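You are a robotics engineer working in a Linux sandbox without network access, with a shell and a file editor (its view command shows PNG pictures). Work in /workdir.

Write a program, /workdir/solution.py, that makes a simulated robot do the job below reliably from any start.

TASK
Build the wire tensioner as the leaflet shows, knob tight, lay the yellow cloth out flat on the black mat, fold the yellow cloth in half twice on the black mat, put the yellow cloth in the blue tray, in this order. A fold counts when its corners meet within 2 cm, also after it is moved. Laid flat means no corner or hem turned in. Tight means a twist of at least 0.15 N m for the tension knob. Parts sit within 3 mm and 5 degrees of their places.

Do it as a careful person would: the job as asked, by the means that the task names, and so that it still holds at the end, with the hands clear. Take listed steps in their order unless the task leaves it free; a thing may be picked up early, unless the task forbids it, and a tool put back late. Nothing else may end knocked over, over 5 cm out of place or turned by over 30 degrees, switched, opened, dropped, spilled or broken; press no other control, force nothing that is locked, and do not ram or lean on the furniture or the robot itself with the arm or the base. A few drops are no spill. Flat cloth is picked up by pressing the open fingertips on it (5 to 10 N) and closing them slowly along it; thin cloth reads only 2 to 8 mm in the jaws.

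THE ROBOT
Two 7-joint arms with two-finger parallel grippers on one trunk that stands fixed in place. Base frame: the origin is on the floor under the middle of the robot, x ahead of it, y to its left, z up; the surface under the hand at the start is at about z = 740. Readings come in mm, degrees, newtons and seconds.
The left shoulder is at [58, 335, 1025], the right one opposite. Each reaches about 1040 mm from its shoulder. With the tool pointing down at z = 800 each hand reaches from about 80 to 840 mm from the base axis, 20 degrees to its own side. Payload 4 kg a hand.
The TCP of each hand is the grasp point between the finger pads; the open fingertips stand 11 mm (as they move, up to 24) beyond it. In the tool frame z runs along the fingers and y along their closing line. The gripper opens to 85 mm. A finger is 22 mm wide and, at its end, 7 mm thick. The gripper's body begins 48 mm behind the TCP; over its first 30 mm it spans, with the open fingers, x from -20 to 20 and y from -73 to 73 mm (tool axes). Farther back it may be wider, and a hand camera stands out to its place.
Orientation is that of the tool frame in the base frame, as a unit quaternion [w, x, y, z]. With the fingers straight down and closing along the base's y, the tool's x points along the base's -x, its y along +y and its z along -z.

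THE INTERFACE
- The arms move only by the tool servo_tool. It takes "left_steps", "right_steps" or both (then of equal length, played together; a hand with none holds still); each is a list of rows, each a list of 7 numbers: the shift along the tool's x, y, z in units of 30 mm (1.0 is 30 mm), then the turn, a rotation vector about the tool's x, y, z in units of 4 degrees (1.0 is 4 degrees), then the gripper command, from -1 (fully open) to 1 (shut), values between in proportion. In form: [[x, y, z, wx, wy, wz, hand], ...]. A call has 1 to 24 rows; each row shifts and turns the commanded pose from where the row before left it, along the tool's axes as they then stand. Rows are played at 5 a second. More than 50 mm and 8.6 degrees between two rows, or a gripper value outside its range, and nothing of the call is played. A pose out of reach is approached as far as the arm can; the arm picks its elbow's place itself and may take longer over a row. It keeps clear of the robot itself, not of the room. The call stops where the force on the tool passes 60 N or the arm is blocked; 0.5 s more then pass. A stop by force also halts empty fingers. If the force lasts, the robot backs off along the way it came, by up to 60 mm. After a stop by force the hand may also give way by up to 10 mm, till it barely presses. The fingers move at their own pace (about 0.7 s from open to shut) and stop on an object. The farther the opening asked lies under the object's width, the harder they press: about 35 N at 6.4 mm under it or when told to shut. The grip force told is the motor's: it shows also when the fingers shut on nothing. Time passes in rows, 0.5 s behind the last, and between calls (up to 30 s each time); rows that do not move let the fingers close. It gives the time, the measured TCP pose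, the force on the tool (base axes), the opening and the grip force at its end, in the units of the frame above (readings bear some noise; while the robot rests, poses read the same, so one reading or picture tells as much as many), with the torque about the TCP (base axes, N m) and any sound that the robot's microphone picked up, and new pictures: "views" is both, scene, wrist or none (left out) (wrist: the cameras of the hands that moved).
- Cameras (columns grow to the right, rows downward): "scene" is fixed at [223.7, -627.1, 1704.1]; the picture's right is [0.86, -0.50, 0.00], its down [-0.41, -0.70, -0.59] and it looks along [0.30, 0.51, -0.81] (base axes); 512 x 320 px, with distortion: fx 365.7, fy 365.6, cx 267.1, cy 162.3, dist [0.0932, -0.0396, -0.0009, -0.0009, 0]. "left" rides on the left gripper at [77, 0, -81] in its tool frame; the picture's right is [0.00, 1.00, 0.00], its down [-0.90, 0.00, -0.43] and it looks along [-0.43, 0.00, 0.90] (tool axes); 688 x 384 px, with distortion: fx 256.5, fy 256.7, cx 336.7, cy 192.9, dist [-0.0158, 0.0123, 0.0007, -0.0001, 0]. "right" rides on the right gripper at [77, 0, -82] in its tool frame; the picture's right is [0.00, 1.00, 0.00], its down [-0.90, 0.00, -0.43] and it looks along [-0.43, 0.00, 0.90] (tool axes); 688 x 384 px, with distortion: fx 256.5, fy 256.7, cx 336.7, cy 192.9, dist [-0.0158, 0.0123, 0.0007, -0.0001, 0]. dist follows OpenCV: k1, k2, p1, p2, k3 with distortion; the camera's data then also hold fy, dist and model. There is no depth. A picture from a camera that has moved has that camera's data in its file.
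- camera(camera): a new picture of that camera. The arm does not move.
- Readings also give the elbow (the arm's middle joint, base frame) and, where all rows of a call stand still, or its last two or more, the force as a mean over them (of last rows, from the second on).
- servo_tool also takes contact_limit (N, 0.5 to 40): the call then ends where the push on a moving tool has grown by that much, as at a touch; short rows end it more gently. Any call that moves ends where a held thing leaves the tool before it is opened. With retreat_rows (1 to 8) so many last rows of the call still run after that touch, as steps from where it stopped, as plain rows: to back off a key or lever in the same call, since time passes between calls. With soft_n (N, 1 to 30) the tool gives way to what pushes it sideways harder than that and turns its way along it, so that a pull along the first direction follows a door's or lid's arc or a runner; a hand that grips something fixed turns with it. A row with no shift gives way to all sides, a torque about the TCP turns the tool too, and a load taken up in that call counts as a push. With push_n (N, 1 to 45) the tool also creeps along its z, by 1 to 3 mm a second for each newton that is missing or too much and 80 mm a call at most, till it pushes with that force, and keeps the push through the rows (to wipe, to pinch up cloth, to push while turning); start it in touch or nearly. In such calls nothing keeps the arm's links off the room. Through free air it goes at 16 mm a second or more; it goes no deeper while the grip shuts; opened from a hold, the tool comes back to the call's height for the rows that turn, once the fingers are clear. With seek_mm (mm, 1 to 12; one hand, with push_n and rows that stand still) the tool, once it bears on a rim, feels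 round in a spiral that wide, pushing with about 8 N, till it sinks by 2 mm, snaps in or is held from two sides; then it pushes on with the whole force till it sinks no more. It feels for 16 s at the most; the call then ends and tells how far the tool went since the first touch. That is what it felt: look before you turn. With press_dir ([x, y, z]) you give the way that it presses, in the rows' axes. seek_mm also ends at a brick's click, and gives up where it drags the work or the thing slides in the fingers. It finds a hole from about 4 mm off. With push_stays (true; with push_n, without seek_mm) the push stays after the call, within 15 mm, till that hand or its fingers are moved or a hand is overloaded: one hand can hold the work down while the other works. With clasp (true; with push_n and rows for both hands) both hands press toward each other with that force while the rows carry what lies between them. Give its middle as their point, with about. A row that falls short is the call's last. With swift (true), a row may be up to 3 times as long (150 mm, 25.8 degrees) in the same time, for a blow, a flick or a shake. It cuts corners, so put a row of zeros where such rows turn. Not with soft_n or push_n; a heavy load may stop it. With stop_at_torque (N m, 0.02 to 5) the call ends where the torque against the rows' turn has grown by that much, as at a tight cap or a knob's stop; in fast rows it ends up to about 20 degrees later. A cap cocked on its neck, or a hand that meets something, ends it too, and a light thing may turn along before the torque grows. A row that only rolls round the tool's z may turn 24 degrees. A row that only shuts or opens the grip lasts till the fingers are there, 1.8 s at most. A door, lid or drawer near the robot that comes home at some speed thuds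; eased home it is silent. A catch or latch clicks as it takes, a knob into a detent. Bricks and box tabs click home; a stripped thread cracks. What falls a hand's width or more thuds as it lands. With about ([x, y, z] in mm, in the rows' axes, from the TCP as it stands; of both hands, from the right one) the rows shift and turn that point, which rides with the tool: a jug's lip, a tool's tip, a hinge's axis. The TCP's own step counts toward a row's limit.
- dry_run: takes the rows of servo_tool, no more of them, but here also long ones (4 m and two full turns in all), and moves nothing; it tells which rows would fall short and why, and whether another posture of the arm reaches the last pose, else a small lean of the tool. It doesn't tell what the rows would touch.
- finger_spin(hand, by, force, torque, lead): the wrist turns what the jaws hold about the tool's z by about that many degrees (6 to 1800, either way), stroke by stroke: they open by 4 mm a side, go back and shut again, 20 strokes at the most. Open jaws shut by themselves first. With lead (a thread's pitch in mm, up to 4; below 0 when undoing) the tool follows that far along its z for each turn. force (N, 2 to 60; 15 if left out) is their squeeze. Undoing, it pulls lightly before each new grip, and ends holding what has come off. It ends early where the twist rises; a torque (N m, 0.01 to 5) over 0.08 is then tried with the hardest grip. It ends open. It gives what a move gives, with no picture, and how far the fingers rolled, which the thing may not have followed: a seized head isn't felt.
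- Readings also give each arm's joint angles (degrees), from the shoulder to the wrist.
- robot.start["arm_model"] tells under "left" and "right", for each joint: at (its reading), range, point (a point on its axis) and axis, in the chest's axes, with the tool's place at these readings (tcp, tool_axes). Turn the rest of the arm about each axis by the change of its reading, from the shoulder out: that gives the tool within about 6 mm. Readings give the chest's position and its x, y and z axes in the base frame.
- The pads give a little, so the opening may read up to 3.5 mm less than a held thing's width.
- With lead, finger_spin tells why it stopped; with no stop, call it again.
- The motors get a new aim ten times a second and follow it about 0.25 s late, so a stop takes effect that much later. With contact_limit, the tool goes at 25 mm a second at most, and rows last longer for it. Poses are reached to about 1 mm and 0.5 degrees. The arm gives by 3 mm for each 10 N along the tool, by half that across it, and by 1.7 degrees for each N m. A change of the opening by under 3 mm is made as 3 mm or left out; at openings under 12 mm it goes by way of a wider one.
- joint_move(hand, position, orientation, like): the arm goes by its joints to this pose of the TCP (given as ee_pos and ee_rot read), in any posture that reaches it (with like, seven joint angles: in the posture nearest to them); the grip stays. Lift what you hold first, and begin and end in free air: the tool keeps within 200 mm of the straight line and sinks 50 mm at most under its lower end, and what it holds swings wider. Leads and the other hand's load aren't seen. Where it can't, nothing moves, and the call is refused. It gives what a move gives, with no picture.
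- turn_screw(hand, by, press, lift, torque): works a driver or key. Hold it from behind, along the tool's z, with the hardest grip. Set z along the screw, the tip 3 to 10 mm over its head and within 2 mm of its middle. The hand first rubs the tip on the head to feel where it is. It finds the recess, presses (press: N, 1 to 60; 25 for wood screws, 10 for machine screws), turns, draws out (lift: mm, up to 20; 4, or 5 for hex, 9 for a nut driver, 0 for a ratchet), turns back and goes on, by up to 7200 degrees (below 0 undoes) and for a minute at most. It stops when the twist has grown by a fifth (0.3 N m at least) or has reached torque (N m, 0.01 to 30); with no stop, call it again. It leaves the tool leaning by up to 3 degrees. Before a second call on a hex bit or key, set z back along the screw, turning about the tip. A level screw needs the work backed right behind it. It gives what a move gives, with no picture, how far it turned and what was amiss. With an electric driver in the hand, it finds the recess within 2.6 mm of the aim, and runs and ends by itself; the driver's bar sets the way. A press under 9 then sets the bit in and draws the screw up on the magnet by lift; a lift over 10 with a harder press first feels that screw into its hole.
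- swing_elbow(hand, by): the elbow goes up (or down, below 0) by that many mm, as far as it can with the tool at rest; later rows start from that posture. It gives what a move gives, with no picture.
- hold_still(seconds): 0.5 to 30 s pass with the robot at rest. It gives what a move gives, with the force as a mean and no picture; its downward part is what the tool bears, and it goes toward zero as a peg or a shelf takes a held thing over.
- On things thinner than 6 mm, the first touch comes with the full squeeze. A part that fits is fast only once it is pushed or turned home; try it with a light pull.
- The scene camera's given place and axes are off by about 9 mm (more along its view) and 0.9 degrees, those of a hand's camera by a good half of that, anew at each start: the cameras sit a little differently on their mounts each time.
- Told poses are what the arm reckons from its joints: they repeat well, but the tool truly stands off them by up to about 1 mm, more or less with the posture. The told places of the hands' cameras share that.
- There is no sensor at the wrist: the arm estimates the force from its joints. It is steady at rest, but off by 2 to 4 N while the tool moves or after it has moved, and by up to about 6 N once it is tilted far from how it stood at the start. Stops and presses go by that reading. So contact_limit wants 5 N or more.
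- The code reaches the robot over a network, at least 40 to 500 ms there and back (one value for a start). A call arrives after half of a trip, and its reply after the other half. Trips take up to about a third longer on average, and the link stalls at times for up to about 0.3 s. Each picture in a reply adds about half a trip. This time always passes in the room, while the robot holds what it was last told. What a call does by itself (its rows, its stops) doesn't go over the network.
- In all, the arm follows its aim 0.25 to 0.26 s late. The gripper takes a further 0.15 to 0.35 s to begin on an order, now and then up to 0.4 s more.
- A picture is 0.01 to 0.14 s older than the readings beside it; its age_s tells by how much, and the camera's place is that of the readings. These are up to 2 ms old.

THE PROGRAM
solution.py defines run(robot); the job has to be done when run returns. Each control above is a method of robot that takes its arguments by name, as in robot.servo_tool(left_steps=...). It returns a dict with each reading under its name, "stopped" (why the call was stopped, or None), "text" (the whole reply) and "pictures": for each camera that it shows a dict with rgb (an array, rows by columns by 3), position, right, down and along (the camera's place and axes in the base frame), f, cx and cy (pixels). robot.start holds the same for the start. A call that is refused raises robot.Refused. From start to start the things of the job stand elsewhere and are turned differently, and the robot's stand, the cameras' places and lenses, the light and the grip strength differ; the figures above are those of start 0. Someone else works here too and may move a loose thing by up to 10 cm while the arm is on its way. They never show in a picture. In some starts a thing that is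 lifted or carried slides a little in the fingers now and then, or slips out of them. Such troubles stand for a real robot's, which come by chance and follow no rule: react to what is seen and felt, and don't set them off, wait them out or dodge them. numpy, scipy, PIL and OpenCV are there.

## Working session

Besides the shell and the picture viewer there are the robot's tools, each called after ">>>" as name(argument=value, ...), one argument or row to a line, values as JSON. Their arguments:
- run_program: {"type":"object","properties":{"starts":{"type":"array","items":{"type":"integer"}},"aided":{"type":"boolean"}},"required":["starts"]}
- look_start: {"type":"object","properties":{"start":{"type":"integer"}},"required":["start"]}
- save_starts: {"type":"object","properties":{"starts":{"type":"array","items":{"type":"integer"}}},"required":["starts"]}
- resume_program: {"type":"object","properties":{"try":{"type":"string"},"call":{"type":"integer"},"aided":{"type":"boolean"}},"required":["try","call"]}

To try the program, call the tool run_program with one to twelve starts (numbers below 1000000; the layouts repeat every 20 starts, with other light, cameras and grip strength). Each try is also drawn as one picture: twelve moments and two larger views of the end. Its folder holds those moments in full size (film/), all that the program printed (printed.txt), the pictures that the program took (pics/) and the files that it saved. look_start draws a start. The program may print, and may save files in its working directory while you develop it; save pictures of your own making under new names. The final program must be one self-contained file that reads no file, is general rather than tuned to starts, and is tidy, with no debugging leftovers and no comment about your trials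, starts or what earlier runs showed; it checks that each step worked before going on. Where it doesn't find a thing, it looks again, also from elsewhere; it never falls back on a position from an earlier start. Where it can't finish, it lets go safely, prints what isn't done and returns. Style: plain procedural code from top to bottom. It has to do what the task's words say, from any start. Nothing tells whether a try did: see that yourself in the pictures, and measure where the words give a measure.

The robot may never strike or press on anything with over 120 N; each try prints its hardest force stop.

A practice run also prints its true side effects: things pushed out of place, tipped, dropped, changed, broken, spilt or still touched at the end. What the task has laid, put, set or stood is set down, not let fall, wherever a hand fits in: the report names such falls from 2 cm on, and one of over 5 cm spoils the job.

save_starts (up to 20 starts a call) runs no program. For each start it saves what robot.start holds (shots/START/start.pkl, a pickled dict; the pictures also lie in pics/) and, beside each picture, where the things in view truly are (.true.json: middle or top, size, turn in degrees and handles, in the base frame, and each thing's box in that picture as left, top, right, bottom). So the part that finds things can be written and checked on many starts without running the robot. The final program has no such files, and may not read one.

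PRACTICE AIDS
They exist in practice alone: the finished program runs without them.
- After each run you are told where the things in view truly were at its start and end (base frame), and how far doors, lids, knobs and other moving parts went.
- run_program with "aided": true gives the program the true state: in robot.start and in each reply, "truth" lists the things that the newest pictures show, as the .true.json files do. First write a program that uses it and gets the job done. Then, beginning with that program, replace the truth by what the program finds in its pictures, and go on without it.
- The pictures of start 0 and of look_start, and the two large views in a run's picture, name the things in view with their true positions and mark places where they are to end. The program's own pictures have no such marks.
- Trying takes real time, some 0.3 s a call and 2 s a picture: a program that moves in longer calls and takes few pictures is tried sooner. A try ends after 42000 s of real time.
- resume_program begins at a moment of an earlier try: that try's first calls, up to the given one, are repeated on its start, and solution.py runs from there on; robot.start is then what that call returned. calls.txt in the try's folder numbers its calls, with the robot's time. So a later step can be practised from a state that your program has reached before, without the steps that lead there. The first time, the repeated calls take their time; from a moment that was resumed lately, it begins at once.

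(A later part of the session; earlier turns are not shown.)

```bash
cd /workdir/dev; wc -l p*.py; cat p7*.py; cat p8*.py
```

```text
   388 p1_core.py
   152 p2_survey.py
   158 p3_parts.py
   387 p4_tensioner.py
   145 p5_cloth.py
   540 p6_handling.py
   349 p7_fold.py
    78 p8_job.py
    18 pk.py
  2215 total


# ---------------------------------------------------------------- folding the cloth

STRIP_TURN, SHEAR = 10.0, -5.0
FACE_LEAN = 44.0
LAND = (34, 34)


def slide_off(hands, way):
    """Open the tilted jaws, the lower fingers staying where they are, and draw them back from the cloth."""
    steps = {}
    for hand in hands:
        upward = float(np.sign(axes_of(arm[hand]["pose"])[:2, 1] @ -way))
        rows = [(upward * 4, 0, 10), (upward * 4, 0, 18), (upward * 4, 0, 26)] + [(0, 0, 26)] * 2 + [(0, -8, 26)] * 8
        steps[hand + "_steps"] = [[0.0, y / 30, z / 30, 0.0, 0.0, 0.0, grip_for(gap)] for y, z, gap in rows]
        arm[hand]["grip"] = grip_for(26)
    note(bot.servo_tool(**steps))


def corners_to_fold(outline):
    """The flat cloth's corners, named as they will lie once its long sides run from right to left."""
    return np.roll(corners_of(outline), int(full_sides(outline)[0] == LONG_SIDE), 0)


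def shear_of(corners):
    """How far the far hem lies to the left of the near one."""
    return (corners[1:3].mean(0) - corners[[0, 3]].mean(0)) @ unit(corners[2:].sum(0) - corners[:2].sum(0))


def square_up(outline):
    """Stretch the flat cloth along a diagonal till it has the slight shear with which its layers will meet. Returns its outline."""
    spring = 4.0
    for _ in range(5):
        corners = corners_to_fold(outline)
        excess = shear_of(corners) - SHEAR
        log("shear", round(shear_of(corners), 1), round(spring, 1), round(tshear(), 1), *flatness())
        if abs(excess) < 2.5:
            break
        ends = sorted(corners[[3, 1]] if excess > 0 else corners[[2, 0]], key=lambda end: -end[1])
        outward = unit(ends[0] - ends[1])
        press_and_draw({hand: end - 20 * SIDE[hand] * outward for hand, end in zip(HANDS, ends)},
                       {hand: (0.375 * abs(excess) + spring) * SIDE[hand] * outward for hand in HANDS})
        outline = look_at_mat()
        tlog("VIEW")
        if outline is None:
            break
        spring = np.clip(spring + 0.3 * np.sign(excess) * (shear_of(corners_to_fold(outline)) - SHEAR), 1, 14)
    return outline


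def first_fold(outline):
    """Pinch up the middles of the short hems and trail the doubled cloth down, its crease toward the robot."""
    corners = corners_to_fold(outline)
    middles = {"left": corners[2:].mean(0), "right": corners[:2].mean(0)}
    across = unit(middles["left"] - middles["right"])
    along = heading(bearing(across) - 90)
    pinches = {hand: dict(pinch_from(middle - 10 * SIDE[hand] * across - PINCH_GAP / 2 * along, along, 0.5),
                          yaw=90 * SIDE[hand] + bearing(along)) for hand, middle in middles.items()}
    if not pinch_up(pinches):
        return False
    _, half, _, yaws = held_pair()
    way, hanging, (mat_x, mat_y) = heading(180 + STRIP_TURN), SHORT_SIDE / 2 - 17, world["mat"]["middle"]
    right_end = min(max(mat_y - 190, world["foot"]["middle"][1] + 120), mat_y + 185 - LONG_SIDE)
    end = np.array([max(440, mat_x - 140), right_end + LONG_SIDE / 2])
    stations = [pair_poses(end - back * way, half + 4, STRIP_TURN, height, yaws, height < 50, lean_toward(way, -tilt))
                for back, height, tilt in ((hanging + 30, hanging - 12, 12), (65, 45, 25), (30, 16, 25), (0, 5, 25))]
    if not lift_pair(end - (hanging + 100) * way, STRIP_TURN, hanging + 18, 4):
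        return False
    tsee("hang")
    if not carry(stations, 22):
        return False
    slide_off(HANDS, way)
    return True


def free_corner(near, outward):
    """Look from outside at the left end of the doubled cloth. Returns its far corner, or None."""
    arm["left"]["grip"] = -1.0
    travel("left", viewing_pose(near + 110 * outward, world["table"] + 270, bearing(outward), 45), over_stud(), step=48, within=15)
    outline = cloth_in([shoot("left")], near, 150)
    return None if outline is None else outline[np.argmax(outline @ heading(bearing(outward) - 45))]


def slide_to_corner(corner, top, far):
    """Put the left hand's open jaws over the hem that rises from a corner to its top, slide down it and shut them near the corner.

    Returns whether they hold both layers."""
    inward, yaw = heading(bearing(far) - 90), bearing(far) + 180
    foot = with_z(corner, world["mat_z"] + 3)
    hem, fingers = unit(top - foot), unit([*inward, -1 / np.tan(np.radians(FACE_LEAN))])
    closing = unit(np.cross(hem, fingers))
    axes = np.column_stack([np.cross(closing, fingers), closing, fingers])

    def on_hem(gap, depth=28):
        return pose_from(foot + 53 / hem[2] * hem - 12 * closing + (depth - tip_reach(gap)) * fingers, axes, yaw)

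    def at_corner(gap):
        return finger_pose(corner - 22 * far + 24 * inward, 8, gap, yaw, lean_toward(inward, FACE_LEAN), -inward)

    arm["left"]["grip"] = grip_for(70)
    if not (go("left", on_hem(70, -65), on_hem(70, -30)) and go("left", on_hem(70), step=8)):
        log("under missed", on_hem(70), arm["left"]["pose"], arm["left"]["joints"])
        return False
    tlayers("under", "left")
    work_jaws("left", on_hem, [70, 60, 50, 40, 30, 30])
    if not go("left", at_corner(30), step=6):
        log("slide missed", at_corner(30), arm["left"]["pose"], arm["left"]["joints"])
        return False
    tlayers("slid", "left")
    work_jaws("left", at_corner, [30, 20, 10, 0, 0, 0])
    tlayers("shut", "left")
    return 1.55 < arm["left"]["gap"] < 12


def take_corner(free, creased):
    """Raise the crease's left end with the right hand, so that the left hand can take the free corner by its faces.

    Returns whether it holds both layers there. If not, both hands have let go."""
    far = unit(free - creased)
    inward, yaw = heading(bearing(far) - 90), bearing(far) - 90
    spot, shift = creased + 12 * inward + 22 * far, 23 * far + 22 * inward
    raised = tip_pose("right", spot + shift, 105, yaw, lean=lean_toward(far, 22) + lean_toward(inward, -20))
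    park("left")
    held = take_folded_edge("right", spot, far, yaw, 44, 2)
    if held and carry([{"right": raised}], 12) and arm["right"]["gap"] > 1.3:
        corner = free_corner(free - 30 * far - 20 * inward, -inward)
        tlayers("raised", None)
        if corner is not None and distance(corner, free) < 80:
            if slide_to_corner(corner, with_z(creased + shift + 22 * far, world["mat_z"] + 105), far):
                return True
            slide_off(["left"], -inward)
            park("left")
    if held:
        go("right", tip_pose("right", spot - 11 * far, 12, yaw), step=12)
    set_jaws({"right": 44})
    return False


def corner_below(near, far, way):
    """The lower layers' far corner, as the left camera sees it past the fingers that hold the upper ones."""
    yellow, _, places = yellow_in(shoot("left"), near, 50, world["mat_z"] + 2)
    points = places[largest(opened(yellow, 1) & ((places - fingertips("left")) @ way > 15) & (within_rectangle(places, world["mat"]) > -8))]
    log("below", near, len(points) and points[np.argmax(points @ (far + way))])
    return points[np.argmax(points @ (far + way))] if len(points) > 100 else near


def second_fold(outline):
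    """Turn the left half of the doubled cloth over onto the right half, corner on corner. Returns whether it got there."""
    corners = corners_of(outline)
    if not take_corner(corners[2], corners[3]):
        return False
    corner, far, span = corners[1], unit(corners[1] - corners[0]), distance(*corners[1:3]) - 40
    way, yaw = heading(bearing(far) - 90), bearing(far) + 180

    def over(back, height, lean):
        return tip_pose("left", corner - LAND[0] * far - (LAND[1] + back) * way, height, yaw, lean=lean_toward(way, lean))

    def both_over(back, height, lean, apart):
        return {"left": over(back, height, lean),
                "right": tip_pose("right", corner - (LAND[0] + apart) * far - (LAND[1] + back - 5) * way, height + 5 + 0.5 * lean,
                                  yaw - 270, lean=lean_toward(way, -20) + lean_toward(far, 9 + 0.3 * lean))}

    arc = ((0.85, 65, 25, 85), (0.68, 88, 15, 85), (0.42, 100, 5, 88), (0.22, 65, 0, 94), (0.08, 28, 0, 104))
    if not carry([both_over(share * span, *rest_of_it) for share, *rest_of_it in arc], 15, ["left"]):
        return False
    corner = corner_below(corner, far, way)
    carry([both_over(0.08 * span, *arc[-1][1:])], 8, ["left"])
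    tlayers("both", "right")
    set_jaws({"right": 35})
    go("right", at_height("right", arm["right"]["pose"][2] + 60))
    park("right")
    corner = corner_below(corner, far, way)
    tlayers("over", None)
    landed = over(0, 9, -12)
    if not carry([{"left": over(5, 20, -8)}, {"left": landed}], 10):
        return False
    place, lean = fingertips("left"), landed[4:]
    tlayers("lean", "left")
    work_jaws("left", lambda gap: finger_pose(place, 0.2 * gap, gap, yaw, lean, -way), [0, 10, 20, 30, 30])
    tlayers("opened", "left")
    go("left", *(finger_pose(place + on * way, height, 30, yaw, lean, -way) for on, height in ((20, 27), (25, 70))), step=10)
    return True


def is_folded(outline, sides, play):
    """Whether the outline is a rectangle of this depth and width, so that no layer stands out from the others."""
    if outline is None:
        return False
    excess = sides_of(outline) - np.tile(sides, 2)
    log("folded?", excess, round(area_of(outline) / np.prod(sides), 3), round(deepest_dent(outline), 1), corners_show(outline, 9))
    return np.all(np.abs(excess) < np.tile(play, 2)) and abs(area_of(outline) / np.prod(sides) - 1) < 0.14


def is_strip(outline):
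    return is_folded(outline, (150, 340), (12, 18))


def is_packet(outline):
    return is_folded(outline, (150, 166), (22, 24))


# ---------------------------------------------------------------- putting the cloth in the tray

TRAY_SIDES, TRAY_RIM = np.array([220.0, 240.0]), 25.0
OVERHANG = 39.0


def tray_in(picture, centre, half):
    """The blue tray's rim in this picture, or None."""
    rgb, valid, origin = top_view(picture, centre, half, world["table"] + TRAY_RIM, 2.0)
    red, _, blue = np.moveaxis(np.log(blur(rgb, 0.8) + 4), -1, 0)
    wooden = valid & (red - blue > 0.2)
    if not wooden.any():
        return None
    labels, count = ndimage.label(closed(opened(valid & (blue - red > np.median((blue - red)[wooden]) + 0.78), 1), 5))
    for label in range(1, count + 1):
        tray = rectangle_of(labels == label, origin, 2.0)
        if np.abs(np.sort(tray["sides"]) - TRAY_SIDES).max() < 25:
            return tray
    return None


def find_tray():
    """Look over the table for the blue tray, and then at it from straight above. Returns it and that picture."""
    arm["left"]["grip"] = -1.0
    for spot in ((-70, 370), (60, 480), (-140, 500), (60, 280), (0, 600)):
        xy = world["mat"]["middle"] + spot
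        for _ in range(3):
            travel("left", viewing_pose(xy, world["table"] + 400, 90, 20), over_stud(), step=48, within=15)
            picture = shoot("left")
            tray = tray_in(picture, xy, 360)
            log("tray", tray)
            if tray is None:
                break
            if distance(tray["middle"], xy) < 50:
                return tray, picture
            xy = tray["middle"]
    raise Trouble("the blue tray was not found")


def look_down_on(xy):
    """A picture from the left camera, from straight above a place near the table's edge."""
    arm["left"]["grip"] = -1.0
    travel("left", viewing_pose(xy, world["table"] + 280, 60, 15), over_stud(), step=48, within=15)
    return shoot("left")


def find_edge():
    """The spot on the table's near edge, in front of the mat, at which the left hand has room to lean along that edge."""
    mat = world["mat"]
    ahead, left = heading(mat["yaw"]), heading(mat["yaw"] + 90)
    spot = mat["middle"] - mat["sides"][0] / 2 * ahead + min(15, 50 - mat["middle"][1]) * left
    picture = look_down_on(spot - 60 * left)
    places = spot - np.arange(6, 120, 0.5)[:, None, None] * ahead - np.arange(0, 120, 2)[:, None] * left
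    red, _, blue = np.median(sample(np.float32(picture["rgb"]), project(picture, with_z(places, world["table"]))), axis=1).T
    beyond = red - blue < 0.6 * np.median((red - blue)[:20])
    log("edge", places[np.argmax(beyond), 0], (red - blue)[:80:6].round())
    if beyond[:20].any() or not beyond.any():
        raise Trouble("the table's edge was not found")
    edge = places[np.argmax(beyond), 0]
    world["rims"] = np.vstack([world["rims"], edge + np.arange(-300, 300, 5)[:, None] * left])
    return edge


def slide_to_edge(outline, which, edge):
    """Press the fingertips on the folded cloth near one of its corners and slide it till that corner juts out over the table's edge."""
    corners, ahead = corners_of(outline), heading(world["mat"]["yaw"])
    hem = bearing(corners[which] - corners[which - 1])
    turn = wrap(world["mat"]["yaw"] - 95 - hem)
    spot, goal = corners[which] + 81 * heading(hem + 130), edge - OVERHANG * ahead + 81 * heading(hem + turn + 130)
    press = fit_hand("left", {"at": spot, "line": hem, "gap": 50}, turn, goal + 70 * ahead)
    if press and hover({"left": press}, 40):
        lower("left", tip_pose("left", spot, -4, press["yaw"], level=True), 5, 7)
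        first = arm["left"]["pose"]
        last = pose_at(goal, first[2], first[3] + turn)
        follow({"left": [first] * 3 + [pose_at(0.2 * spot + 0.8 * goal, *last[2:4]), last]}, 18, push_n=6)
        DBG["far"] += turn; DBG["holder"] = "left"; tlayers("slid", "left")
    else: log("no slide", press)


def take_overhang(corner, edge):
    """Dip the lower finger beside the table's edge, bring it up under the corner that juts out and shut the jaws on its faces."""
    ahead, left, yaw = heading(world["mat"]["yaw"]), heading(world["mat"]["yaw"] + 90), world["mat"]["yaw"] + 180
    hem = edge - 17.5 * ahead + ((corner - edge) @ left) * left

    def under(depth, height, gap=70):
        return finger_pose(hem + depth * left, height, gap, yaw, lean_toward(left, FACE_LEAN), -left)

    arm["left"]["grip"] = grip_for(70)
    if not travel("left", under(-18, 25), over_stud(), step=48):
        log("no dip", arm["left"]["pose"], arm["left"]["joints"])
        return False
    if lower("left", under(-18, -36), 5, 14) and miss("left", under(-18, -36)) > 12:
        log("dip stopped", arm["left"]["pose"], arm["left"]["force"])
        return False
    tlayers("down", "left")
    go("left", under(24, -36), step=6)
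    tlayers("under", "left")
    go("left", under(33, 6), step=5)
    tlayers("up", "left")
    work_jaws("left", lambda gap: under(33, 6, gap), [70, 60, 50, 40, 30, 20, 10, 0, 0, 0])
    tlayers("shut", "left")
    return arm["left"]["gap"] > 2


def lay_in_tray(tray):
    """Let the folded cloth hang from its four corners and trail it down across the tray's floor. Returns whether it got there."""
    start, here, diagonal = fingertips("left"), arm["left"]["pose"], heading(world["mat"]["yaw"] + 40)
    lifting = [(start + on * diagonal, height) for on, height in ((15, 50), (65, 150), (110, 235))] + [(tray["middle"] + (50, -310), 235)]
    if not carry([{"left": tip_pose("left", xy, height, here[3], lean=here[4:])} for xy, height in lifting], 18):
        return False
    seen = tray_in(shoot("left"), tray["middle"], 300)
    log("tray again", seen); tlayers("hang", None)
    if seen and distance(seen["middle"], tray["middle"]) > 12:
        tray = seen
    way, yaw, inward = heading(tray["yaw"] - 122), tray["yaw"] + 195, heading(tray["yaw"] + 105)
    end = tray["middle"] + 56 * heading(tray["yaw"] - 135)
    laying = [tip_pose("left", end - back * way, height, yaw, lean=lean_toward(inward, lean))
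              for back, height, lean in ((160, 235, 55), (140, 172, 52), (70, 88, 46), (20, 30, 40), (0, 4, 37))]
    if not carry([{"left": pose} for pose in laying], 20):
        return False
    tlayers("laid", "left")
    work_jaws("left", lambda gap: finger_pose(end, 0, gap, yaw, laying[-1][4:], -inward), [0, 8, 16, 24, 24])
    tlayers("opened", "left")
    go("left", arm["left"]["pose"] + [*(60 * heading(tray["yaw"] - 138)), 3, 0, 0, 0], step=6)
    tlayers("off", "left")
    return True


def put_in_tray(outline):
    """Take the folded cloth by its free corners at the table's edge and lay it in the tray. Returns whether it got there."""
    park("right")
    tray, edge, which = find_tray()[0], find_edge(), 1
    for _ in range(3):
        slide_to_edge(outline, which, edge)
        outline, which = cloth_in([look_down_on(edge)], edge, 260), 0
        tlayers("over", None)
        if outline is None:
            break
        corner = corners_of(outline)[0]
        log("corner", corner - edge)
        if distance(corner, edge) > 120:
            break
        if (edge - corner) @ heading(world["mat"]["yaw"]) > 22:
            if take_overhang(corner, edge):
                return lay_in_tray(tray)
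            slide_off(["left"], heading(world["mat"]["yaw"] - 90))
    return False


# ---------------------------------------------------------------- the job

ATTEMPTS = 10


def after(step, outline):
    """Do a step on the cloth and set down what is still held if it fails. Returns the cloth's outline on the mat."""
    if not step(outline):
        log("FAIL", step.__name__)
        let_go()
    return look_at_mat()


def fold_twice(outline):
    """Fold the flat cloth twice. Returns its outline, or None if a fold has come out badly."""
    outline = square_up(outline)
    if outline is None or not lies_flat(outline):
        return None
    outline = after(first_fold, outline)
    peek("FOLD1", outline)
    for _ in range(3):
        if not is_strip(outline):
            break
        outline = after(second_fold, outline)
        peek("FOLD2", outline)
        if is_packet(outline):
            return outline
    return None


def lies_in_tray():
    """Whether the cloth lies folded on the tray's floor."""
    tray, picture = find_tray()
    outline = cloth_in([picture], tray["middle"], 200, 4)
    peek("TRAY", outline)
    log("inside", outline is not None and round(within_rectangle(outline, tray).min()))
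    return is_packet(outline) and within_rectangle(outline, tray).min() > 0 and truly_met()


def do_job(left_to_do):
    """Do the steps in their order, and keep the list of those that are not done."""
    survey()
    build_tensioner()
    del left_to_do[0]
    log("BUILT")
    fetch_cloth()
    cloth_steps = list(left_to_do)
    for _ in range(ATTEMPTS):
        left_to_do[:] = cloth_steps
        outline = lay_flat()
        log("FLAT")
        del left_to_do[0]
        outline = fold_twice(outline)
        if outline is not None and put_in_tray(outline) and lies_in_tray():
            left_to_do.clear()
            return
        let_go()
    raise Trouble("the cloth's corners did not stay together")


def run(robot):
    global bot
    bot = robot
    begin(robot)
    note(robot.start)
    note_cameras(robot.start)
    left_to_do = ["build the tensioner", "lay the cloth out flat", "fold the cloth twice", "put the cloth in the tray"]
    try:
        do_job(left_to_do)
    except (Trouble, robot.Refused) as reason:
        print("Not done: %s (%s)." % (", ".join(left_to_do), reason))
        log("TROUBLE", reason)
        let_go()
    for hand in HANDS:
        park(hand)
    log("DONE", left_to_do)
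```

```bash
cd /workdir/dev; cat bs.sh lq.sh lg.sh mk.sh go.sh; cat c35.py
```

```text
#!/bin/bash
# bs.sh RUN: batch summary
for d in /workdir/runs/$1*; do echo "== $(basename $d)"; grep -E "\] (BUILT|FLAT|FOLD1|FOLD2|TRAY|FAIL|TROUBLE|DONE|SET ASIDE|nip|no dip|dip stopped|no slide|MET)" $d/log.txt | sed 's/tip \[\[[^]]*\], \[[^]]*\]\] //; s/open .*//' | cut -c1-130; done
#!/bin/bash
for r in "$@"; do for d in /workdir/runs/$r*; do echo "== $(basename $d)"; /workdir/dev/lg.sh $(basename $d) 260 | grep -v -E "tray \{|\] V " | sed 's/^\[[0-9]*|[0-9]*|/[/; s/open [0-9.]* //' | cut -c1-190; done; done
#!/bin/bash
sed 's/np.float64//g; s/np.True_/T/g; s/array//g; s/\(\.[0-9][0-9]\)[0-9]*/\1/g; s/the force on the tool changed.*got/TOUCH/; s/  */ /g' /workdir/runs/$1/log.txt | cut -c1-${2:-400}
#!/bin/bash
cd /workdir/dev; cat p[0-9]*.py dbg.py "$@" > ../solution.py; python3 -m py_compile ../solution.py; date
#!/bin/bash
# go.sh cN.py 'python line'
cd /workdir/dev; echo "$2" > v.py; ./mk.sh cl.py state.py $1 v.py
ROUNDS, ATTEMPTS = 22, 2
```

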